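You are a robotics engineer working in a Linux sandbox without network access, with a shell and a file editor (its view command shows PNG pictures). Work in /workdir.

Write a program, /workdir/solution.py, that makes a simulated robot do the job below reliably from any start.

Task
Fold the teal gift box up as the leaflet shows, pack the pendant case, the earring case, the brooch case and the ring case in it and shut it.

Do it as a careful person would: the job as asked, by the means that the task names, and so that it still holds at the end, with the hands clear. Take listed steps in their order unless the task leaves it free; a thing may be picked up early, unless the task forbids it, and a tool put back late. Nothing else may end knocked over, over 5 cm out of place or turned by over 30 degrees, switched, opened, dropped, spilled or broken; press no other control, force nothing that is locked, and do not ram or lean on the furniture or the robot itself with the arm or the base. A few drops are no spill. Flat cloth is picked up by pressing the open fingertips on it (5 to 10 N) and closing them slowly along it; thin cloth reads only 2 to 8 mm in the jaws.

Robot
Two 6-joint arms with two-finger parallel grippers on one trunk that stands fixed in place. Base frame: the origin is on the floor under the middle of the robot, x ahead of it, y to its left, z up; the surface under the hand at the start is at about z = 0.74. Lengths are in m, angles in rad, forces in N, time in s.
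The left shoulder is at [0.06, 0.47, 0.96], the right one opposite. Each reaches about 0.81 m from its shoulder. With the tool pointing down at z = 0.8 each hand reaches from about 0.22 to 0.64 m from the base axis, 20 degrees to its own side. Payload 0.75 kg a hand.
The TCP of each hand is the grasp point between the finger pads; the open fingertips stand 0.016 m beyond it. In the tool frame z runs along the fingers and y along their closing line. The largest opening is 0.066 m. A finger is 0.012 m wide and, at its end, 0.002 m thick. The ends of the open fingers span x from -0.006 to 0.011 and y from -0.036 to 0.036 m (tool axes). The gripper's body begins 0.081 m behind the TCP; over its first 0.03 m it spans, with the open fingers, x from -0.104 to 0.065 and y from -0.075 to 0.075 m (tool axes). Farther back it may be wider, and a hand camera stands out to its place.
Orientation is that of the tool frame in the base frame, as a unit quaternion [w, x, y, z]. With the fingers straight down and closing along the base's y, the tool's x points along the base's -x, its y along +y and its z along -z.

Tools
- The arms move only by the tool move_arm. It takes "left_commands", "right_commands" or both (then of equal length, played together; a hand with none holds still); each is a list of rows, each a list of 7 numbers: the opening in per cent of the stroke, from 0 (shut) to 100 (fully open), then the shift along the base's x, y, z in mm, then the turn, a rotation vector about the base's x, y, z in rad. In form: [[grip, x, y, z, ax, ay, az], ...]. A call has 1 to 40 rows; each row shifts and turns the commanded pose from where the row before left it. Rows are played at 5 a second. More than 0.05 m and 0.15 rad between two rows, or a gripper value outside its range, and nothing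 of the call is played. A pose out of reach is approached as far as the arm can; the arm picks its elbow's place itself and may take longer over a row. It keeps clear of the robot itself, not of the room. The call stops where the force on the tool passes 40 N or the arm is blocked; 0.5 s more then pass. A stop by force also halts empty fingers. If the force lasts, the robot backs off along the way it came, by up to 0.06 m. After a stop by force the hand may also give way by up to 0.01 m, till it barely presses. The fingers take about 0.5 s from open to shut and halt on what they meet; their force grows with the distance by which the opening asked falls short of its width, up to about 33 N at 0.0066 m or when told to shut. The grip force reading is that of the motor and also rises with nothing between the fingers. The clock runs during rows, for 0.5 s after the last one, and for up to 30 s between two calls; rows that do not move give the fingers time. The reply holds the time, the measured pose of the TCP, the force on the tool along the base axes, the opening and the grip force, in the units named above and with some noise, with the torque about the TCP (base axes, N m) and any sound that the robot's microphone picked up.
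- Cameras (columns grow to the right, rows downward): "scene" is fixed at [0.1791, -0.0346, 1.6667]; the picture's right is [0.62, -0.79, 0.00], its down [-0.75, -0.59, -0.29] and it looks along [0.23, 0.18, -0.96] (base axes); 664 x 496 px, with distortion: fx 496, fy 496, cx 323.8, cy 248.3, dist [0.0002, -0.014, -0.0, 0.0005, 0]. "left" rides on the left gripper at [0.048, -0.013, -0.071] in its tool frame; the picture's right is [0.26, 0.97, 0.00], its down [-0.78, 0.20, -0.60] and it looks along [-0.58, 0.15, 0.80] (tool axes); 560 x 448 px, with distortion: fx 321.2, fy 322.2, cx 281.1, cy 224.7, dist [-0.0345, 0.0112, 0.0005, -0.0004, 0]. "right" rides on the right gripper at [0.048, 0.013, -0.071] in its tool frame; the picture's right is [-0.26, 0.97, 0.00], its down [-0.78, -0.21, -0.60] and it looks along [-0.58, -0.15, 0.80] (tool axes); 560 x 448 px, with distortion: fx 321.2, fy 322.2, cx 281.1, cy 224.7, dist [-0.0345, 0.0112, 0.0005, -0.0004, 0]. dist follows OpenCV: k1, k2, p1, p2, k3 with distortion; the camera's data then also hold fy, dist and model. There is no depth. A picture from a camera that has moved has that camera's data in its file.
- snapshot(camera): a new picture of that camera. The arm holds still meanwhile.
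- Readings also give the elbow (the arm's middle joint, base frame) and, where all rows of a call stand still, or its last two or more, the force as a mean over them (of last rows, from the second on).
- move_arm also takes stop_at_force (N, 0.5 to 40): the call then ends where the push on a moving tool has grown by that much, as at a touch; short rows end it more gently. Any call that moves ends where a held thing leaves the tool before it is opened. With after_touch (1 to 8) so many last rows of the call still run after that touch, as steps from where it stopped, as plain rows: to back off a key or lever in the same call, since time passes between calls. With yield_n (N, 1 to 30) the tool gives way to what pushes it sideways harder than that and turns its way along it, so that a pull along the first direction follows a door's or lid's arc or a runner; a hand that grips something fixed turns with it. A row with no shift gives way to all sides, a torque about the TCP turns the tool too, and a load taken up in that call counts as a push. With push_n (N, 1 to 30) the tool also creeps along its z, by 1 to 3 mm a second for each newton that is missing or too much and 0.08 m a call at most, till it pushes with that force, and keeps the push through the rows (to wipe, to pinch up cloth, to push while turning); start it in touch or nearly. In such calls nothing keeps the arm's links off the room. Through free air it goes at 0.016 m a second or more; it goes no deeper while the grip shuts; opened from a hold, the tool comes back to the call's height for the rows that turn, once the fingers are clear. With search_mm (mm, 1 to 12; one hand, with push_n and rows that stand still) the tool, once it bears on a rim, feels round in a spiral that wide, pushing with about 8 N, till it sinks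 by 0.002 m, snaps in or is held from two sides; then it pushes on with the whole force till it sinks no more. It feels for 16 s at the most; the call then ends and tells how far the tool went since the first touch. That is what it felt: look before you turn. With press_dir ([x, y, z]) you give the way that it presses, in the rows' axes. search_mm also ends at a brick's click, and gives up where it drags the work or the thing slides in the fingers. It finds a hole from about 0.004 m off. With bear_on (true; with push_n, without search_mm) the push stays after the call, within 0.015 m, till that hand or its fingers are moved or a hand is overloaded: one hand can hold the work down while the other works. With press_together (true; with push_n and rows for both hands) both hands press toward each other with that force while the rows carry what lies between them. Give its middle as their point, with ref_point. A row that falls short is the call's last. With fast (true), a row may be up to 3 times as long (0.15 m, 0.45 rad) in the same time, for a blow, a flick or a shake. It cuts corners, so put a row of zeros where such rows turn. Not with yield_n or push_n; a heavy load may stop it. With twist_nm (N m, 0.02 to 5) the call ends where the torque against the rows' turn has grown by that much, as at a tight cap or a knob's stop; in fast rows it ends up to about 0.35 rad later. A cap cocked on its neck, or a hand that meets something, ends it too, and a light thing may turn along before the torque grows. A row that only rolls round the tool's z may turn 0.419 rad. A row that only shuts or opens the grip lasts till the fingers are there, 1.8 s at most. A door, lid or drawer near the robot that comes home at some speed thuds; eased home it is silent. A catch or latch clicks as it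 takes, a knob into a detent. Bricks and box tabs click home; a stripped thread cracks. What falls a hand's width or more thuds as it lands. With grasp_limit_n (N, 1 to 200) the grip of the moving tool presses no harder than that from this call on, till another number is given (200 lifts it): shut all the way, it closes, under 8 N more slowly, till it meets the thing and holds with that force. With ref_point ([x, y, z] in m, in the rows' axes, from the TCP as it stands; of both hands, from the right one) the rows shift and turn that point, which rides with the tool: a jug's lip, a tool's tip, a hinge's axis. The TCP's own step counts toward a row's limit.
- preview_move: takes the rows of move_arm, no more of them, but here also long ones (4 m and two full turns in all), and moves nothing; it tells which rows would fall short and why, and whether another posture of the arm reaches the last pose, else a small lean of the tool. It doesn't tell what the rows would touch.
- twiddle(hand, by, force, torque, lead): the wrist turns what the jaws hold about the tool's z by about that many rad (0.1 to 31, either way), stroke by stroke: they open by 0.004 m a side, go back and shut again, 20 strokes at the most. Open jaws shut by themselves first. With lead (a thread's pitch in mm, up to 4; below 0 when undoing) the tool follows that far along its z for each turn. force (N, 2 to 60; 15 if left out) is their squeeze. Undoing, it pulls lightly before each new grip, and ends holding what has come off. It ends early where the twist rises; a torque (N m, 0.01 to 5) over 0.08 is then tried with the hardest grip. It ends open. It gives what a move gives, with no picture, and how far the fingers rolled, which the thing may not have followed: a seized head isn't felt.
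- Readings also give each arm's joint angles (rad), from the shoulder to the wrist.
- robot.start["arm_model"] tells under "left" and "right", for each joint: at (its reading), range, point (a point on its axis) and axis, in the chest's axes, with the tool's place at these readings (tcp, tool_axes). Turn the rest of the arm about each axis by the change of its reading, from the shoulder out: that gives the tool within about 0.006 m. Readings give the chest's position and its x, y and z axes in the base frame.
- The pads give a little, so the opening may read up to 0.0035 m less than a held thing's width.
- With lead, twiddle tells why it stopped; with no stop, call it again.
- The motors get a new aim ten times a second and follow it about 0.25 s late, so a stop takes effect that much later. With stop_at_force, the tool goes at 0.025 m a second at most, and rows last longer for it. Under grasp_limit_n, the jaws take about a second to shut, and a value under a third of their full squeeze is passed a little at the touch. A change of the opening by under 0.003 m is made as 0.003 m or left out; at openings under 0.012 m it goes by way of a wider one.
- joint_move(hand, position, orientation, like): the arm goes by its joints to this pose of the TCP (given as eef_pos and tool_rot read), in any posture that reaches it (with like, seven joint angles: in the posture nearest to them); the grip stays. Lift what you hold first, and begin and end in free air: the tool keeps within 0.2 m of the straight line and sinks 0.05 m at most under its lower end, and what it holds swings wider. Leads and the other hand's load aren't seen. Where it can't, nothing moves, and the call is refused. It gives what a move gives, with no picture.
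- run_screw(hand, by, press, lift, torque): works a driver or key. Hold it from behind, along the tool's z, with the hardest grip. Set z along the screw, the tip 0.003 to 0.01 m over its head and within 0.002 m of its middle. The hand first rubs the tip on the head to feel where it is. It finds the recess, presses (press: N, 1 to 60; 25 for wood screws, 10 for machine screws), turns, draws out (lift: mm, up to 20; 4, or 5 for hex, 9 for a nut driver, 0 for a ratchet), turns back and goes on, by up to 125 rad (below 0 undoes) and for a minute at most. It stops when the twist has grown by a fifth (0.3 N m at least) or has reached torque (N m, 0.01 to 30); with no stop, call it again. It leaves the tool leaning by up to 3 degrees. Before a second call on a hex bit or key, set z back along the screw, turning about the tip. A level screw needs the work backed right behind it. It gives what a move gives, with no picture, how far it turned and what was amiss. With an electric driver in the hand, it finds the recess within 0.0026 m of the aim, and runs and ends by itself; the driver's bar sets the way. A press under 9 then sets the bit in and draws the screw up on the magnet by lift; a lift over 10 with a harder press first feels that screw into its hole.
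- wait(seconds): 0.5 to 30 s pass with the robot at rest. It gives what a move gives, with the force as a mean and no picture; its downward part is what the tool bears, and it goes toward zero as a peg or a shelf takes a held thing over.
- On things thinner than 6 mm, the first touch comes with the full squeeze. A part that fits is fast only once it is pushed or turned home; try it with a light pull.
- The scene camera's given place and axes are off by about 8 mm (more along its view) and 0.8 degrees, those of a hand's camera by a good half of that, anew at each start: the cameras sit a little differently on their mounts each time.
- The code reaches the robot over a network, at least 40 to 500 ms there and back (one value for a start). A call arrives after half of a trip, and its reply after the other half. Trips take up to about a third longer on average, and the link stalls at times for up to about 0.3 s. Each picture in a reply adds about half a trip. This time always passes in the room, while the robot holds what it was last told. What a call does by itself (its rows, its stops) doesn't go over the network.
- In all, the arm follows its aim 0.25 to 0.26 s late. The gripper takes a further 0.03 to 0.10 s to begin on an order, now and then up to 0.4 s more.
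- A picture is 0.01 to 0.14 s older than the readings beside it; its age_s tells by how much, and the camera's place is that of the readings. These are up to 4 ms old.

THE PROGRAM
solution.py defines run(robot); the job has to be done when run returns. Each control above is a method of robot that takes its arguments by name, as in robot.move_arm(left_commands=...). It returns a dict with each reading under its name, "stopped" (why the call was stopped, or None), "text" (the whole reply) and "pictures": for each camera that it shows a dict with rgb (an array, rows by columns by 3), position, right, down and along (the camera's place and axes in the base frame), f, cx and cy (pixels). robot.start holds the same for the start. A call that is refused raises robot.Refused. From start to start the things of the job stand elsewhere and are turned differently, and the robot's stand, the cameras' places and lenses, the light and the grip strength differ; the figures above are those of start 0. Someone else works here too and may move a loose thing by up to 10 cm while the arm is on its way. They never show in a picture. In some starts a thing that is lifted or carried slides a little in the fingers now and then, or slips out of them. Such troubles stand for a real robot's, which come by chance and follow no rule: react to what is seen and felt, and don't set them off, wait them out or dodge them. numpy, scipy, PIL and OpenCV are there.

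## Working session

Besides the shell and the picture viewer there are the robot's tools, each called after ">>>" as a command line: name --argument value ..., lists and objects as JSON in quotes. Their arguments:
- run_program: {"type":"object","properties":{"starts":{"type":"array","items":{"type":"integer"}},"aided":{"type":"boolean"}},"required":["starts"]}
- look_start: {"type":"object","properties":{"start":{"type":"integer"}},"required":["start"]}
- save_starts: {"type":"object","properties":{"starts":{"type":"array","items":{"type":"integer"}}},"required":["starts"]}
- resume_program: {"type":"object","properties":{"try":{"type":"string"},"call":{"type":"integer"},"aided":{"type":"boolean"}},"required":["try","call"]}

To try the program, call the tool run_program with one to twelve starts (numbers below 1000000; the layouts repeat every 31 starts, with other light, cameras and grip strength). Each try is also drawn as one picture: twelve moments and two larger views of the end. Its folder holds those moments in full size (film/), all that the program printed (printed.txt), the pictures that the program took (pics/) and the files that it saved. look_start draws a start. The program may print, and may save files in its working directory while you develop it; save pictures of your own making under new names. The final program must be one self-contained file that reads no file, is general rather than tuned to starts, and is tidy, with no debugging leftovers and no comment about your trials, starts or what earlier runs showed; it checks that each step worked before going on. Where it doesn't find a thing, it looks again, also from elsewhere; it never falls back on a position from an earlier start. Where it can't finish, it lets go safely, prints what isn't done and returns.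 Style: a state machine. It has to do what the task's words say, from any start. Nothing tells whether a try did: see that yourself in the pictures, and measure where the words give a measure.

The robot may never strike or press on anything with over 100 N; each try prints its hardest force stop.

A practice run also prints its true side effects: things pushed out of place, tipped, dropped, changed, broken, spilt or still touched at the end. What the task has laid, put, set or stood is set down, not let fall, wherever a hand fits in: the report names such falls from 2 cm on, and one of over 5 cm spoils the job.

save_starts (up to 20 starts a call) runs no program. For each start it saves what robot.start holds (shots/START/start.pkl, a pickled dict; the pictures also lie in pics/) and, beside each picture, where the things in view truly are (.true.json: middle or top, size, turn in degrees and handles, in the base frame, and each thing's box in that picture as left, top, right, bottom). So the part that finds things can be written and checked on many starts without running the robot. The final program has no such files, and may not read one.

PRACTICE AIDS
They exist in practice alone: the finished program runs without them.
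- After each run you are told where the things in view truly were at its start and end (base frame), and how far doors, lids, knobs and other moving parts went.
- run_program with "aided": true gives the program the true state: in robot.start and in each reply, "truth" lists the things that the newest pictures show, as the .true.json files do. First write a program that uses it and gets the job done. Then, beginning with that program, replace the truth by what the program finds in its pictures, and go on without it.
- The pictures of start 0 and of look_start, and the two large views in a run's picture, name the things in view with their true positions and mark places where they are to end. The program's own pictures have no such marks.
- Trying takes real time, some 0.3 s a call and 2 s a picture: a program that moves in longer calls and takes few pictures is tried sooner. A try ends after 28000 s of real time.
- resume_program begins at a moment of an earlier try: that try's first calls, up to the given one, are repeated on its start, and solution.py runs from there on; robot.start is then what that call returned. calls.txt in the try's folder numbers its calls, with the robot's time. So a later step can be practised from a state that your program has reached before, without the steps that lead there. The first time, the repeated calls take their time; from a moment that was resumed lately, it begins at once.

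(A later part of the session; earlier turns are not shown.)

```bash
cd /workdir; cat src/g_steps.py
```

```text
# ---------------------------------------------------------------- folding

HOLD = 15.0                                # how hard the other hand bears on the blank, in N
# How hard a lifting hand bears down, pinches, and pushes toward the hinge, in N.
LIFT_PRESS, LIFT_SQUEEZE, LIFT_THRUST = 22.0, 10.0, 6.0
PITCHES = degrees(0, -15, 15, -30, 30, cost=0.006)
DWELL = 4.0                                # how long a crease is kept bent for it to take its set, in s
# For each kind of panel: how far it is bent, and the least angle at which it has to rest afterwards.
BENDS = {"side": (149, 75), "ear": (152, 72), "front": (80, 25), "wing": (163, 86), "flap": (112, 42), "back": (91, 18)}


def kind_of(crease):
    return crease.split()[-1]


def set_after(angle):
    """The angle that a crease springs back to after it was bent this far."""
    return 0.6 * angle - 4 * DEG


def holding(strokes, xs, ys, z=3, wall=None):
    """The holds on a grid of spots (in mm) that stay clear of the card while these strokes fold it."""
    return holds_on(product(xs, ys, [z]), [key.angles for key in strokes[0].keys], wall) if strokes else []


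def holding_sides(strokes, angles):
    """Such holds on the side walls, which an arm reaches from farther off than the floor."""
    holds = []
    for wall in standing_walls(angles)[:2] if strokes else ():
        card = np.concatenate([card_points(key.angles, set(PANELS) - {wall}) for key in strokes[0].keys])
        clamps = choices(partial(clamp_keys, wall), angles, [wall], u=millimetres(0, -22, 22, -44, 44),
                         lean=degrees(0, 20, 40, best=-20), pitch=degrees(0, -22, 22, -42, 42, cost=0.001), flip=FLIPS)
        holds += [hold for hold in clamps if clearance(hold.poses[0], hold.keys[0].opening, card, card) > 4 * MM]
    return holds


def expect(belief, **angles):
    for name, angle in angles.items():
        belief.guess(name, angle, 8 * DEG)


def lifting(crease, angles):
    flat = [name for name in PANELS if angles.get(name, 0.0) < 7 * DEG]
    shift = 35 if kind_of(crease) == "side" else 15
    strokes = choices(partial(lift_keys, crease), angles, flat, u=millimetres(0, -shift, shift),
                      pitch=degrees(0, -15, 15, -30, 30, cost=0.01), flip=FLIPS)
    return Task(f"lift the {crease}", [crease], strokes, [], lift)


def level(rig, side, stroke):
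    """Rock the standing hand till its weight is just passing to the outer finger. Returns the keys with that tilt."""
    hand, flip = rig.hands[side], stroke.make.args[-1]
    tilt, step, bore = 0.0, 1.2 * DEG, set()
    while step > 0.4 * DEG and abs(tilt) < 5 * DEG:
        rig.bear(side, LIFT_PRESS)
        finger = INNER if flip * rig.pose(side)[:3, 0] @ hand.torque > 0.05 else OUTER
        bore.add(finger)
        step /= len(bore)
        tilt += finger * step
        keys = stroke.make(rig.belief.angles(), tilt - 0.15 * DEG)
        follow(rig, side, pushing(keys[2:3], hand.push), 0.025)
    return keys


def lift(rig, plan):
    side, hand, crease = plan.side, rig.hands[plan.side], plan.task.creases[0]
    make_way(rig, side, rig.belief.box() @ plan.stroke.poses[0])
    keys = reach_for(rig, side, plan.stroke)
    follow(rig, side, keys[1:2])
    rig.settle(side)
    follow(rig, side, keys[2:3] + pushing(keys[2:3], -0.8 * LIFT_PRESS * EZ), 0.025)
    keys = level(rig, side, plan.stroke)
    rig.bear(side, LIFT_PRESS)
    follow(rig, side, pushing(keys[3:4], hand.push), 0.025)
    if rig.grip(side, 0.0, grasp_limit_n=LIFT_SQUEEZE) > keys[3].opening - 0.012:
        push = np.clip(hand.push[2], -LIFT_PRESS - 6, -LIFT_PRESS + 1) * EZ - LIFT_THRUST * fold_frame(crease, {})[:3, 0]
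        follow(rig, side, pushing(shut_on(keys[3:-2]), push), 0.03)
    rig.grip(side, hand.width + 3.5 * MM, grasp_limit_n=200)
    follow(rig, side, keys[-2:], 0.04)
    rig.belief.disturb(6 * MM)
    expect(rig.belief, **{crease: 15 * DEG})


def sweeping(creases, angles):
    crease, kind = creases[0], kind_of(creases[0])
    shift, away = 30 if kind in ("side", "front") else 15, np.sign(PANELS[crease].axis[1])
    strokes = choices(partial(sweep_keys, creases, BENDS[kind][0] * DEG), angles, creases,
                      u=millimetres(0, -shift, shift), lean=degrees(22, 32, best=28), pitch=PITCHES, flip=FLIPS)
    spots = {"side": (away * np.array([58, 25]), (0, -42, 42, -85, 85)), "front": ((0, -40, 40), (0, 40)),
             "wing": (away * np.array([50, 10]), (150, 180, 210)), "flap": ((0, -30, 30), (120, 140))}[kind]
    holds = holding(strokes, *spots) + (holding_sides(strokes, angles) if kind == "front" else [])
    return Task(f"fold the {crease} up", list(creases[::2]), strokes, [holds], sweep)


def sweep(rig, plan):
    side, crease = plan.side, plan.task.creases[0]
    press(rig, OTHER[side], plan.holds[0], HOLD)
    keys = reach_for(rig, side, plan.stroke)
    rest = set_after(keys[-1].angles[crease])
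    follow(rig, side, [keys[1]._replace(pose=shifted(keys[1].pose, 5 * MM * EZ))])
    rig.settle(side)
    follow_held(rig, side, keys[1:], 0.04)
    rig.wait(DWELL)
    follow_held(rig, side, pushing([key for key in keys[:1:-1] if key.angles[crease] > rest - 15 * DEG], NO_PUSH), 0.06)
    rig.back_off(side, 0.045)
    unpress(rig, OTHER[side])
    expect(rig.belief, **{crease: rest})
    for name in borne_by([crease]):
        rig.belief.loosen(name, 5 * DEG)


def twisting(ear, angles):
    strokes = choices(partial(ear_keys, ear, BENDS["ear"][0] * DEG), angles, [ear, PANELS[ear].parent],
                      pitch=degrees(0, -15, 15), flip=FLIPS)
    holds = holding(strokes, (0, -62, 62), (-135, -88, 0, 88, 130)) + holding_sides(strokes, angles)
    return Task(f"fold the {ear} in", [ear], strokes, [holds], partial(bend, 12.0, HOLD, DWELL))


def crimping(angles):
    strokes = choices(crimp_keys, angles, ROLL, u=millimetres(0, -30, 30), pitch=PITCHES, flip=FLIPS)
    holds = holding(strokes, (0, -35, 35), [45]) + holding(strokes, (0, -62, 62), [90]) + holding_sides(strokes, angles)
    return Task("crease the inner wall", ["inner", "front"], strokes, [holds], partial(bend, 200.0, HOLD, DWELL))


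def raising(angles):
    wings = ["left wing", "right wing"]
    strokes = choices(back_keys, angles, wings, wing=dict.fromkeys(wings, 0.0), along=millimetres(155, 170, best=170),
                      lean=degrees(0, 15), share={0.3: 0.05, 0.5: 0.0}, flip=FLIPS)
    holds = holding(strokes, (0, -45, 45), [-28]) + holding(strokes, (0, -55, 55), RIM[1:2], RIM[2], "front")
    return Task("raise the back wall", ["back"], strokes, [holds], partial(bend, 8.0, 22.0, 0.5))


def bend(squeeze, force, dwell, rig, plan):
    """Take a panel by its faces, carry it through the stroke and back to where its crease will rest, and let go."""
    side, crease = plan.side, plan.task.creases[0]
    press(rig, OTHER[side], plan.holds[0], force)
    keys = reach_for(rig, side, plan.stroke)
    turning = np.argmax([key.angles[crease] for key in keys]) + 1
    follow(rig, side, keys[:2])
    if rig.grip(side, 0.0, grasp_limit_n=squeeze) > 7 * MM:
        raise Trouble(f"the fingers did not close on the {crease}")
    follow(rig, side, shut_on(keys[2:turning]), 0.06)
    rig.wait(dwell)
    follow(rig, side, shut_on(keys[turning:]), 0.08)
    rig.grip(side, keys[0].opening, grasp_limit_n=200)
    rig.back_off(side, 0.04)
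    unpress(rig, OTHER[side])
    expect(rig.belief, **{name: keys[-1].angles[name] for name in plan.task.creases})


def rolling(angles):
    ears = ["left front ear", "right front ear"]
    strokes = choices(roll_keys, angles, [*ROLL, *ears], u=millimetres(0, -15, 15, -30, 30), lean=degrees(32, best=32),
                      pitch=PITCHES, flip=FLIPS)
    on_top = holds_on(product((-68, 68), [-60], [46.5]), [strokes[0].keys[-1].angles], "front") if strokes else []
    holds = holding(strokes, (0, -25, 25), [48]) + holding_sides(strokes, angles)
    return Task("fold the inner wall down", ["front", "inner"], strokes, [holds, on_top], roll)


def roll(rig, plan):
    """Roll the front over its ears, pinch it and latch it; if it does not latch, let it unroll gently."""
    side, other, belief = plan.side, OTHER[plan.side], rig.belief
    press(rig, other, plan.holds[0], 18.0)
    keys = reach_for(rig, side, plan.stroke)
    follow_held(rig, side, keys[1:7], 0.04)
    follow_held(rig, side, keys[7:], 0.012)
    if pinch(rig, side) and latch(rig, side, plan.holds[1]):
        rig.grip(side, FORK)
        rig.back_off(side, 0.05)
        belief.lock_front()
    else:
        if not rig.holder:
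            press(rig, other, plan.holds[0], 18.0, look=False)
        follow(rig, side, pushing(keys[::-1], NO_PUSH), 0.06)
        expect(belief, front=52 * DEG, top=25 * DEG, inner=68 * DEG)
    unpress(rig, other)
    belief.disturb(5 * MM)


def pinch(rig, side):
    """Squeeze the rolled wall flat; each time the fingers ease off they sink to a better hold. Returns if it is."""
    for _ in range(5):
        width = rig.grip(side, 0.0)
        if width < 10 * MM:
            return True
        rig.grip(side, width + 5 * MM)
    return False


def latch(rig, side, hold):
    """The other hand presses on the wall top while this one pinches by fits. Returns whether the tabs clicked home."""
    other, rig.sounds = OTHER[side], ""
    expect(rig.belief, front=SQUARE, top=58 * DEG, inner=122 * DEG)
    unpress(rig, other)
    press(rig, other, hold, 24.0, look=False)
    for force in (24, 24, 27, 30, 33, 33, 33):
        rig.bear(other, force)
        rig.grip(side, 13 * MM)
        rig.grip(side, 0.0)
        if rig.sounds.count("click") >= 2:
            return True
    unpress(rig, other)
    return False


def step_for(crease, angles):
    """What has to be done next to a crease, as a maker of that task; None if it is folded."""
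    kind, angle = kind_of(crease), angles[crease]
    if kind == "side" and any(angles[ear] > 30 * DEG for ear in borne_by([crease])[1:]):
        return None
    if angle < BENDS[kind][1] * DEG:
        if kind == "ear":
            return partial(twisting, crease, angles)
        if kind == "back":
            return partial(raising, angles)
        creases = ROLL if kind == "front" else (crease,)
        if sum(angles[name] for name in creases) < 6 * DEG:
            return partial(lifting, creases[-1], angles)
        return partial(sweeping, creases, angles)
    if kind == "front" and not is_latched(angles):
        return partial(crimping if angles["inner"] < 22 * DEG else rolling, angles)
    return None


FOLDS = [("left side", "right side"), ("left front ear", "right front ear", "left back ear", "right back ear"),
         ("front",), ("left wing", "right wing", "flap"), ("back",)]


def folding_steps(angles):
    """The steps that are open in the first stage of the folding that is not done."""
    for stage in FOLDS:
        steps = [step for step in (step_for(crease, angles) for crease in stage) if step]
        if steps:
            return steps
    return []


# ---------------------------------------------------------------- packing

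def spot_cases(rig, picture, names, reach=0.14, least=0.8):
    """Look for cases near where they were last seen, and note where they are. Returns the names of those found."""
    belief, room, found = rig.belief, rig.room, []
    for name in names:
        last = place_of(belief.box() @ belief.packed[name]) if name in belief.packed else room.cases.get(name)
        place, score = find_case(belief, picture, name, *(((0.4, -0.05), 0.36) if last is None else (last, reach)))
        if score > (0.88 if last is None else least):
            period = SQUARE if CASES[name][0] == CASES[name][1] else np.pi
            place[2] -= 0 if last is None else period * np.round((place[2] - last[2]) / period)
            in_box = inverse(belief.box()) @ placed(place)
            belief.packed.pop(name, None)
            if lies_inside(name, in_box):
                belief.packed[name] = in_box
            else:
                room.cases[name] = place
            found.append(name)
    room.measure()
    return found


def locate(rig, name):
    """Find a case, and note where the other loose ones lie."""
    loose = [other for other in CASES if other not in rig.belief.packed or other == name]
    if name in spot_cases(rig, overlook(rig), loose):
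        return
    for near in (rig.room.cases.get(name, (0.42, -0.14)), rig.belief["place"]):
        for picture in views_of(rig, np.r_[near[:2], TABLE_Z], ("right", "left"), (0, 25)):
            rig.belief.packed.pop(name, None)
            rig.room.cases[name] = np.r_[near[:2], 0.0]
            if name in spot_cases(rig, picture, [name], 0.2):
                return
    raise Trouble(f"the {name} is not to be seen")


class Transfer(Stroke):
    """One way to pack a case: how the fingers come down round it, how they hold it, and where it goes."""

    def __init__(self, pick, grasp, slot, *how):
        super().__init__(partial(setting_keys, slot, grasp), *how)
        self.pick, self.grasp, self.slot = pick, grasp, slot


def packing(rig, name):
    belief, angles, case = rig.belief, rig.belief.angles(), placed(rig.room.cases[name])
    packed = [case_points(other, at) for other, at in belief.packed.items()]
    in_box = np.concatenate([card_points(angles, CREASES), *packed])
    around = np.concatenate([carry(belief.box(), in_box)] + [
        case_points(other, placed(at)) for other, at in rig.room.cases.items() if other not in (name, *belief.packed)])
    turns = np.arange(4) * SQUARE if CASES[name][0] == CASES[name][1] else (0, np.pi)
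    slots = [frame(turn(yaw * EZ), (x * (CASES[name][0] + 7 * MM), y, 0))
             for x, y, yaw in product((-1, 1), (-22 * MM, 25 * MM), turns)]
    slots = [slot for slot in slots if all(cdist(case_points(name, slot), points).min() > 4 * MM for points in packed)]
    strokes = []
    pitches, skews = degrees(0, -15, 15, -28, 28, -40, 40), degrees(0, -22, 22, cost=0.01)
    for axis, pitch, skew, flip in product((0, 1), pitches, skews, FLIPS):
        grasp = grasp_key(name, axis, pitch, flip)
        needed = grasp.opening / np.cos(skew) + 0.015 * abs(np.tan(skew))
        pick = Key(frame(turn(skew * EZ)) @ grasp.pose, min(needed + 7 * MM, STROKE))
        pose = case @ pick.pose
        sides = [side for side in SIDES if rig.hands[side].chain.room(rig.solve(side, pose)) > 0.1]
        if (sides and needed < STROKE and rig.room.hand_fits(hand_corners(pose, 0)[:8 * len(PALM)])
                and clearance(pose, pick.opening, around, around) > 0):
            strokes += [Transfer(pick, grasp, slot, angles, pitches[pitch] + skews[skew], sides) for slot in slots
                        if clearance(slot @ grasp.pose, grasp.opening, in_box, in_box) > -0.5 * MM]
    return Task(f"pack the {name}", [], strokes, [], partial(pack, name))


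def pack(name, rig, plan):
    side, belief, before = plan.side, rig.belief, rig.room.cases[name]
    pick, grasp = plan.stroke.pick, plan.stroke.grasp

    def over_case(height):
        return rig.within_reach(side, shifted(placed(rig.room.cases[name]) @ pick.pose, height * EZ))

    park(rig, OTHER[side])
    rig.travel(side, over_case(0.06), STROKE)
    if not spot_cases(rig, rig.picture(side), [name], 0.02, 0.55) or abs(rig.room.cases[name][2] - before[2]) > 0.3:
        raise Trouble(f"the {name} has moved")
    rig.move(side, Key(over_case(0.022), pick.opening))
    rig.settle(side)
    rig.move(side, over_case(0), speed=0.04)
    if abs(rig.grip(side, 0.0) - grasp.opening + 7.5 * MM) > 4.5 * MM:
        raise Trouble(f"the fingers missed the {name}")
    try:
        keys, belief.loaded = shut_on(plan.stroke.keys), side
        rig.travel(side, rig.within_reach(side, belief.box() @ keys[0].pose), margin=0.018)
        confirm(rig, side)
        follow(rig, side, keys[:1])
        rig.settle(side)
        follow(rig, side, keys[1:] + [keys[-1]._replace(push=-3 * EZ)], 0.04)
    except Trouble:
        if rig.hands[side].width > grasp.opening / 2:
            rig.travel(side, over_case(0), margin=0.018)
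        raise
    finally:
        belief.loaded = None
    rig.move(side, Key(rig.aim(side), 0.0))
    rig.grip(side, grasp.opening)
    follow(rig, side, plan.stroke.keys[::-1])
    belief.packed[name] = plan.stroke.slot
    check_packed(rig, side, list(CASES)[::-1] if len(belief.packed) == len(CASES) else [name])


def check_packed(rig, side, names):
    """See these cases in the box; one that does not show there counts as loose again."""
    belief = rig.belief
    while names:
        name = names[0]
        for picture in views_of(rig, (belief.box() @ belief.packed[name])[:3, 3], (side, OTHER[side]), (0, 25)):
            found = spot_cases(rig, picture, names, 0.03, 0.55) if take_in(belief, picture) is not None else []
            names = [other for other in names if other not in found]
            if name in found:
                break
        else:
            del belief.packed[names.pop(0)]


# ---------------------------------------------------------------- shutting

def shutting(angles):
    strokes = choices(lid_keys, angles, COVER, u=millimetres(0), lean=degrees(28, best=28), pitch=PITCHES, flip=FLIPS)
    fronts = choices(front_keys, angles, PANELS, u=millimetres(0), lean=degrees(38, 46, best=40), pitch=PITCHES,
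                     flip=FLIPS)
    return Task("shut the lid", ["lid", "back", "flap"], strokes, [fronts], shut)


def shut(rig, plan):
    """One hand brings the lid over; the other holds the box meanwhile, then folds the flap in behind the front wall."""
    belief, side, front, hold = rig.belief, plan.side, OTHER[plan.side], plan.holds[0]
    press(rig, front, hold, 22.0)
    keys = plan.stroke.make(belief.angles())
    rig.travel(side, belief.box() @ keys[0].pose, keys[0].opening)
    follow(rig, side, keys[1:-2])
    follow(rig, front, [Key(shifted(hold.poses[0], np.array(way) * MM), 0.0) for way in (0, (0, -8, 8), (0, -40, 35))])
    follow(rig, side, keys[-2:], 0.04)
    box, last = belief.box(), keys[-1]
    for name, angle, spread in (("back", SQUARE, 1), ("lid", last.angles["lid"], 4), ("flap", belief.angle("flap"), 4),
                                ("left back ear", SQUARE, 1), ("right back ear", SQUARE, 1)):
        belief.guess(name, angle, spread * DEG)
    belief.disturb(4 * MM)
    take_in(belief, rig.picture(front), searches=[(0.0, 0.0)])
    angles = belief.angles()
    back, lid, flap = (angles[name] for name in COVER)

    def on_flap(lid_angle, flap_angle):
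        return tuck_keys([(back, lid_angle, flap_angle)], *hold.make.args, angles)[0]

    def on_lid(angle, down, forward):
        key = lowered(last, angle + last.angles["lid"] - lid, np.array([0, -forward, -down]))
        return Key(box @ key.pose, key.opening, box[:3, :3] @ key.push)

    def together(key, angle, down):
        rig.move_both({front: on_box(rig, [key]), side: [on_lid(angle, down, key.push[1])]}, 0.025)

    key, out = on_flap(lid, flap), panel_frames(np.eye(4), angles)["flap"][:3, :3] @ -EZ
    follow(rig, front, [Key(shifted(key.pose, way), 0.0) for way in (0.012 * out - 0.02 * EY, 0.006 * out)], 0.06)
    rig.settle(front)
    for i, stage in enumerate(np.linspace((lid, flap), (lid + 3 * DEG, 118 * DEG), 6)):
        key = on_flap(*stage)
        together(key, *((lid, 4) if i < 2 else (lid - 1.5 * DEG, 0)))
    drop = carry(key.pose, TIP)[2] - 48 * MM
    key = key._replace(pose=shifted(key.pose, (0, -0.15 * drop, -drop)), push=key.push - 1.5 * EZ)
    together(key, lid + 0.4 * DEG * drop / MM - 2 * DEG, 0)
    together(key, 80 * DEG, 6)
    together(Key(shifted(key.pose, (0, -0.014, 0.003)), 0.0), 81 * DEG, 8)
    follow(rig, front, [Key(shifted(key.pose, (0, -0.05, 0.035)), 0.0)])
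    rig.move(side, on_lid(88 * DEG, 12, 3), on_lid(93 * DEG, 15, 3), speed=0.02)
    rig.move(side, rig.aim(side), shifted(rig.aim(side), box[:3, :3] @ (0, 0.003, 0.008)), speed=0.02)
    rig.back_off(side, 0.05)
    belief.disturb(4 * MM)
    expect(belief, back=88 * DEG, lid=93 * DEG, flap=87 * DEG)


def is_shut(angles):
    return angles["back"] > 80 * DEG and angles["back"] + angles["lid"] > 175 * DEG
```

```bash
cd /workdir; cat src/f_acts.py src/h_job.py
```

```text
# ---------------------------------------------------------------- looking

SIGHT = {"left": unit([-0.72, 0.15, 0.68]), "right": unit([-0.72, -0.15, 0.68])}    # clear of the fingers, tool axes
LENS = np.array([0.048, 0.0, -0.071])
SURE = 0.05                                # the lead from which a crease's angle counts as seen


def view_poses(rig, side, target, distances, leans=(0, 25, 45)):
    """(pose, joints) from which this hand's camera sees a point, with room all round the hand."""
    chain, found = rig.hands[side].chain, []
    card = carry(rig.belief.box(), card_points(rig.belief.angles()))
    home = np.arctan2(*(chain.shoulder - target)[1::-1])
    for distance, lean, veer, spin in product(distances, leans, (0, -60, 60), range(0, 360, 60)):
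        if lean or not veer:
            rot = (turn((home + veer * DEG) * EZ) @ turn(lean * DEG * EY) @ turn(spin * DEG * EZ) @ turn(40 * DEG * EY)
                   @ DOWN)
            pose = frame(rot, target - rot @ (LENS + distance * SIGHT[side]))
            q = chain.joints(pose)
            corners = hand_corners(pose, STROKE)
            if (chain.room(q) > 0.2 and corners[:, 2].min() > TABLE_Z + 0.06 and rig.room.hand_fits(corners - 0.02 * EX)
                    and clearance(pose, STROKE, card, card) > 0.015):
                found.append((pose, q))
    return found


def parking(side):
    sign = 1 if side == "left" else -1
    return frame(turn(-sign * 0.3 * EZ) @ DOWN, (0.32, sign * 0.42, TABLE_Z + 0.17))


def park(rig, *sides):
    rig.play({side: rig.route(side, parking(side)) for side in sides if gap(rig.aim(side), parking(side))[0] > 0.01})


def make_way(rig, side, *poses):
    """Park the other hand if it is near any of these poses or the way there."""
    other, path = OTHER[side], [rig.aim(side), *poses]
    spots = [between(a, b, share) for a, b in zip(path, path[1:]) for share in (0.33, 0.67, 1)]
    swept = np.concatenate([hand_balls(shifted(spot, z * EZ), STROKE) for spot in spots for z in (0, 0.08)])
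    if balls_apart(swept, hand_balls(rig.aim(other), STROKE)) < 0.08:
        park(rig, other)


def views_of(rig, target, sides=SIDES, leans=(0, 25, 45)):
    """Pictures of a point, each from another place: by the hands' cameras, and at last from above."""
    lenses = []
    for side in (*sides, *sides):
        views = [(pose, q) for pose, q in view_poses(rig, side, target, (0.2, 0.26), leans)
                 if all(np.linalg.norm(carry(pose, LENS) - lens) > 0.09 for lens in lenses)]
        if views:
            pose, _ = min(views, key=lambda view: np.linalg.norm((view[1] - rig.hands[side].q) * (2, 2, 2, 1, 1, 0.6)))
            lenses.append(carry(pose, LENS))
            make_way(rig, side, pose)
            rig.travel(side, pose, STROKE)
            yield rig.picture(side)
    park(rig, *SIDES)
    yield rig.picture("scene")


def fit_creases(belief, picture, creases, sure):
    """Fit the box with some creases read afresh. Returns which of them showed, or None if the picture disagrees."""
    for _ in range(2):
        start, readings = belief.state(), {}
        if creases:
            belief.fit_box(picture, borne_by(creases))
            readings = belief.scan(picture, creases)
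        shown = [name for name, (_, lead, _) in readings.items() if lead > sure]
        anew = {name: angle for name, (angle, _, news) in readings.items() if name in shown or news > SURE}
        scanned = belief.box()
        belief.restore(start)
        for name, angle in with_top(anew).items():
            belief.guess(name, angle, (10 if name not in shown else 6 if name in ROLL[1:] else 3) * DEG)
        if not belief.fit_box(picture):
            break
        if not anew or gap(scanned, belief.box())[0] < 3 * MM:
            counts = {name: belief.agreement(picture, borne_by([name])) for name in creases}
            if any(counts[name][0] < 0.45 * counts[name][1] for name in anew):
                break
            return [name for name, (good, count) in counts.items() if name in shown
                    or (good >= max(15, 0.8 * count) and belief.spread(name)[0] < 2 * DEG and name not in ROLL)]
        place = belief["place"]
        belief.restore(start)
        belief.guess("place", place, [3 * MM, 3 * MM, 0.02])
    return None


def take_in(belief, picture, creases=(), searches=((0.025, 15 * DEG), (0.125, 45 * DEG)), sure=SURE):
    """Bring the box's estimate up to date. Returns which of some creases showed, or None if the box did not."""
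    before = belief.state()
    for reach in (None, *searches):
        if reach:
            belief.search([picture], reach)
        shown = fit_creases(belief, picture, creases, sure)
        if shown is not None:
            return shown
        belief.restore(before)
    return None


def examine(rig, creases, side="left"):
    """Look at the box until it is found and the first of these creases shows; each further view settles it more."""
    belief, found = rig.belief, False
    target = carry(belief.box(), card_points(belief.angles(), creases[:1] or ["floor"]).mean(axis=0))
    for count, picture in enumerate(views_of(rig, target, (side, OTHER[side]), (25, 45)), 1):
        shown = take_in(belief, picture, creases, sure=SURE / count)
        found |= shown is not None
        if shown is not None and set(creases[:1]) <= set(shown):
            break
    if not found:
        raise Trouble("the box is not to be seen")


def confirm(rig, side):
    """Before touching the box: see from close by that it lies where it was."""
    belief, before = rig.belief, rig.belief.box()
    belief.disturb(1.5 * MM)
    if take_in(belief, rig.picture(side), searches=()) is None and take_in(belief, rig.picture("scene")) is None:
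        raise Trouble("the box is not to be seen")
    distance, angle = gap(before, belief.box())
    if distance > 0.015 or angle > 6 * DEG:
        raise Trouble("the box has moved")


def survey(rig, side, count):
    """Pictures of the blank from postures as unlike as can be, which show the arm's own errors."""
    views = view_poses(rig, side, rig.belief.box()[:3, 3], (0.22, 0.30))
    taken, chosen = [rig.hands[side].q], []
    for _ in range(min(count, len(views))):
        pose, q = max(views, key=lambda view: min(np.linalg.norm((view[1] - q) * (2, 2, 2, 1, 1.5, 0.6)) for q in taken))
        taken.append(q)
        chosen.append((pose, q))
    while chosen:
        pose, _ = chosen.pop(int(np.argmin([abs(q - rig.hands[side].q).max() for _, q in chosen])))
        make_way(rig, side, pose)
        rig.travel(side, pose, STROKE, margin=0.04)
        yield rig.picture(side)


def overlook(rig):
    """With the hands out of the way, see the box and what stands around it from above. Returns the picture."""
    park(rig, *SIDES)
    picture = rig.picture("scene")
    if take_in(rig.belief, picture) is not None:
        rig.room.see(rig.belief, picture)
    return picture


# ---------------------------------------------------------------- touching the box

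def on_box(rig, keys):
    box = rig.belief.box()
    return [Key(box @ key.pose, key.opening, box[:3, :3] @ key.push) for key in keys]


def shut_on(keys):
    return [key._replace(opening=0.0) for key in keys]


def pushing(keys, push):
    return [key._replace(push=push) for key in keys]


def follow(rig, side, keys, speed=0.05, **options):
    """Play keys that are given in the box frame."""
    stopped = rig.move(side, *on_box(rig, keys), speed=speed, **options)
    if stopped:
        raise Trouble(f"the {side} hand was stopped: {stopped}")


def follow_held(rig, side, keys, speed):
    """Play keys while the other hand, which bears on the box, pushes against them."""
    track, holder = rig.track(side, on_box(rig, keys), speed), rig.hands[OTHER[side]]
    stopped = rig.play({side: track,
                        holder.side: [(holder.goal, 0.0, (-0.6, -0.6, 0) * push + holder.push * EZ) for *_, push in track]})
    if stopped:
        raise Trouble(f"the {side} hand was stopped: {stopped}")


def reach_for(rig, side, stroke):
    """Bring a hand to the start of a stroke and look from there. Returns the keys for the box as it is seen."""
    rig.travel(side, rig.belief.box() @ stroke.keys[0].pose, stroke.keys[0].opening)
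    confirm(rig, side)
    return stroke.make(rig.belief.angles())


def press(rig, side, hold, force, look=True):
    """Bear down on the box: with the shut fingers, or, where the hold has them open, by a wall that they pinch."""
    key = hold.keys[0]

    def over(height):
        return rig.within_reach(side, shifted(rig.belief.box() @ key.pose, height * EZ))

    if look:
        make_way(rig, side, over(0))
        rig.travel(side, over(0.04), STROKE)
        confirm(rig, side)
    rig.travel(side, over(0.04), key.opening)
    rig.move(side, over(0.018 if key.opening else 0.007))
    if key.opening or key.pose[2, 3] > 0.04:   # the top of a wall is narrow
        rig.settle(side)
    rig.holder, rig.hold = side, key
    if key.opening:
        follow(rig, side, [key], 0.04)
        if rig.grip(side, 0.0, grasp_limit_n=18) < 0.3 * MM:
            raise Trouble("the fingers missed the wall")
    follow(rig, side, shut_on([key, key._replace(push=-force * EZ)]), 0.03)
    rig.bear(side, force)
    rig.belief.disturb(2 * MM)


def unpress(rig, side):
    if rig.holder and rig.hold.opening:
        rig.move(side, rig.aim(side))
        rig.grip(side, rig.hold.opening, grasp_limit_n=200)
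    rig.holder = None
    rig.move(side, rig.aim(side), rig.within_reach(side, shifted(rig.aim(side), 0.05 * EZ)))
    rig.belief.disturb(2 * MM)


def haul(rig, way):
    """Slide the box through these places: by a standing wall if it has one, else under the pressing fingers."""
    belief = rig.belief
    while way:
        angles, boxes = belief.angles(), placed([belief["place"], *way])
        walls = standing_walls(angles)
        grips = [grip for wall in walls
                 for grip in choices(partial(wall_keys, wall), angles, [wall, *ROLL], u=millimetres(0, -30, 30),
                                     pitch=degrees(0, -25, 25, -45, 45), flip=FLIPS)]
        options = []
        for grip, side in product(grips or holds_on(product([0], (0, -45, 45), [3]), [angles]), SIDES):
            ease, chain = grip.ease(rig, side, boxes), rig.hands[side].chain
            steady = np.r_[True, abs(np.diff(chain.joints(boxes @ grip.poses[-1]), axis=0)).max(axis=1) < 1]
            span = np.cumprod(np.isfinite(ease) & steady).sum()
            options.append((span, ease[:span].min(initial=1), side, grip))
        span, _, side, grip = max(options, key=lambda option: option[:2])
        if span < 2:
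            raise Trouble("no hand can slide the box")
        make_way(rig, side, *(boxes[:span] @ grip.poses[-1]))
        if grips:
            keys = reach_for(rig, side, grip)
            follow(rig, side, keys)
            if rig.grip(side, 0.0, grasp_limit_n=15) < 0.5 * MM:
                raise Trouble("the fingers missed the wall")
            rig.move(side, *[shifted(box @ keys[-1].pose, MM * EZ) for box in boxes[1:span]], speed=0.06)
            rig.grip(side, FORK, grasp_limit_n=200)
            rig.back_off(side, 0.04)
        else:
            press(rig, side, grip, 6.0)
            rig.move(side, *[Key(box @ grip.poses[0], 0.0, -6 * EZ) for box in boxes[1:span]], speed=0.05)
            unpress(rig, side)
        belief.guess("place", way[span - 2], [5 * MM, 5 * MM, 0.05])
        examine(rig, [], side)
        distance, angle = gap(belief.box(), boxes[span - 1])
        way = way[span - 1:] if distance < 0.025 and angle < 12 * DEG else []


# ---------------------------------------------------------------- the job

class Job:
    """The state machine. Each state is a method that returns the next one."""

    TRIES, SETBACKS = 5, 14                    # how often one step is tried, and how many troubles are borne in all

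    def __init__(self, robot):
        self.rig = Rig(robot)
        self.plan, self.hauls, self.tries, self.troubles = None, 0, Counter(), []
        self.calibrated = False

    def run(self):
        state = self.find
        while state:
            try:
                state = state()
            except (Trouble, self.rig.robot.Refused) as trouble:
                self.troubles.append(str(trouble))
                if state == self.give_up:
                    break
                state = self.recover if len(self.troubles) < self.SETBACKS else self.give_up
        self.report()

    def find(self):
        """Find the flat blank, and learn from looking at it how the arms and the cameras truly stand."""
        rig, belief = self.rig, self.rig.belief
        pictures = [rig.picture(camera, None if self.troubles else rig.robot.start) for camera in (*SIDES, "scene")]
        unsure = {picture.camera for picture in pictures[:2] if not belief.fit_tips(picture)}
        for side in SIDES:
            rig.anchor(side)
        belief.guess("place", find_blank(belief, pictures), [0.02, 0.02, 0.06])
        if not any([belief.fit_box(picture) for picture in pictures]):
            raise Trouble("the blank is not to be seen")
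        rig.room.see(belief, pictures[2])
        spot_cases(rig, pictures[2], CASES)
        pictures = []
        for side in SIDES[::-1]:
            for picture in survey(rig, side, 5):
                if side in unsure and belief.fit_tips(picture):
                    unsure.remove(side)
                if take_in(belief, picture) is not None:
                    pictures.append(picture)
        if unsure or len(pictures) < 6:
            raise Trouble("the blank and the fingers do not show well enough")
        for picture in pictures:
            rig.room.see(belief, picture)
        spot_cases(rig, overlook(rig), CASES)
        self.calibrated = True
        return self.choose

    def open_steps(self):
        """The makers of the tasks that may come next."""
        rig, angles = self.rig, self.rig.belief.angles()
        steps = folding_steps(angles)
        loose = [name for name in CASES if name not in rig.belief.packed]
        if steps or is_shut(angles):
            return steps
        if loose:
            locate(rig, loose[0])
            return self.open_steps() if loose[0] in rig.belief.packed else [partial(packing, rig, loose[0])]
        return [partial(shutting, angles)]

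    def choose(self):
        """Pick the next step and the way to do it; slide the box first if the arms cannot do it where it lies."""
        steps = self.open_steps()
        if not steps:
            return self.finish
        content = 0.05 if self.hauls == 0 else -1.0
        self.plan, way = plan_any(self.rig, steps, content)
        if way:
            overlook(self.rig)
            self.plan, way = plan_any(self.rig, steps, content)
        if not way:
            return self.perform
        self.hauls += 1
        if self.hauls > self.TRIES:
            raise Trouble("the box cannot be brought into reach")
        haul(self.rig, way)
        return self.choose

    def perform(self):
        task, self.hauls = self.plan.task, 0
        self.tries[task.name] += 1
        if self.tries[task.name] > self.TRIES:
            self.troubles.append(f"it did not work to {task.name}")
            return self.give_up
        task.perform(self.rig, self.plan)
        return self.check

    def check(self):
        """See what the step has done to the creases; the next choice goes by that."""
        if self.plan.task.creases:
            self.rig.belief.disturb(2 * MM, 3 * DEG)
            self.examine()
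        return self.choose

    def examine(self):
        belief, plan = self.rig.belief, self.plan
        examine(self.rig, [name for name in plan.task.creases if name not in belief.locked], plan.side)
        if is_latched(belief.angles()):
            belief.lock_front()

    def let_go(self):
        """Open the fingers and draw them off, the box being held down meanwhile if it was."""
        rig, holder = self.rig, self.rig.holder
        for side in SIDES:
            rig.anchor(side)
        if holder:
            rig.move(holder, Key(rig.aim(holder), 0.0, -HOLD * EZ))
        for side, hand in rig.hands.items():
            if side != holder and gap(rig.aim(side), parking(side))[0] > 0.02:
                rig.grip(side, min(hand.width + 0.026, STROKE), grasp_limit_n=200)
                rig.back_off(side, 0.06)
        if holder:
            unpress(rig, holder)
        park(rig, *SIDES)

    def recover(self):
        """Get the hands clear and see afresh how things stand."""
        self.let_go()
        if not self.calibrated:
            return self.find
        self.rig.belief.disturb(8 * MM, 7 * DEG)
        overlook(self.rig)
        if self.plan:
            self.examine()
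        return self.choose

    def finish(self):
        park(self.rig, *SIDES)

    def give_up(self):
        self.let_go()

    def report(self):
        angles = self.rig.belief.angles()
        undone = ["folding the box"] * bool(folding_steps(angles))
        undone += [f"packing the {name}" for name in CASES if name not in self.rig.belief.packed]
        undone += ["shutting the lid"] * (not is_shut(angles))
        reason = "".join(f" ({trouble})" for trouble in self.troubles[-1:])
        print(f"Not done: {', '.join(undone)}{reason}." if undone else "The box is folded, packed and shut.")


def run(robot):
    Job(robot).run()
```

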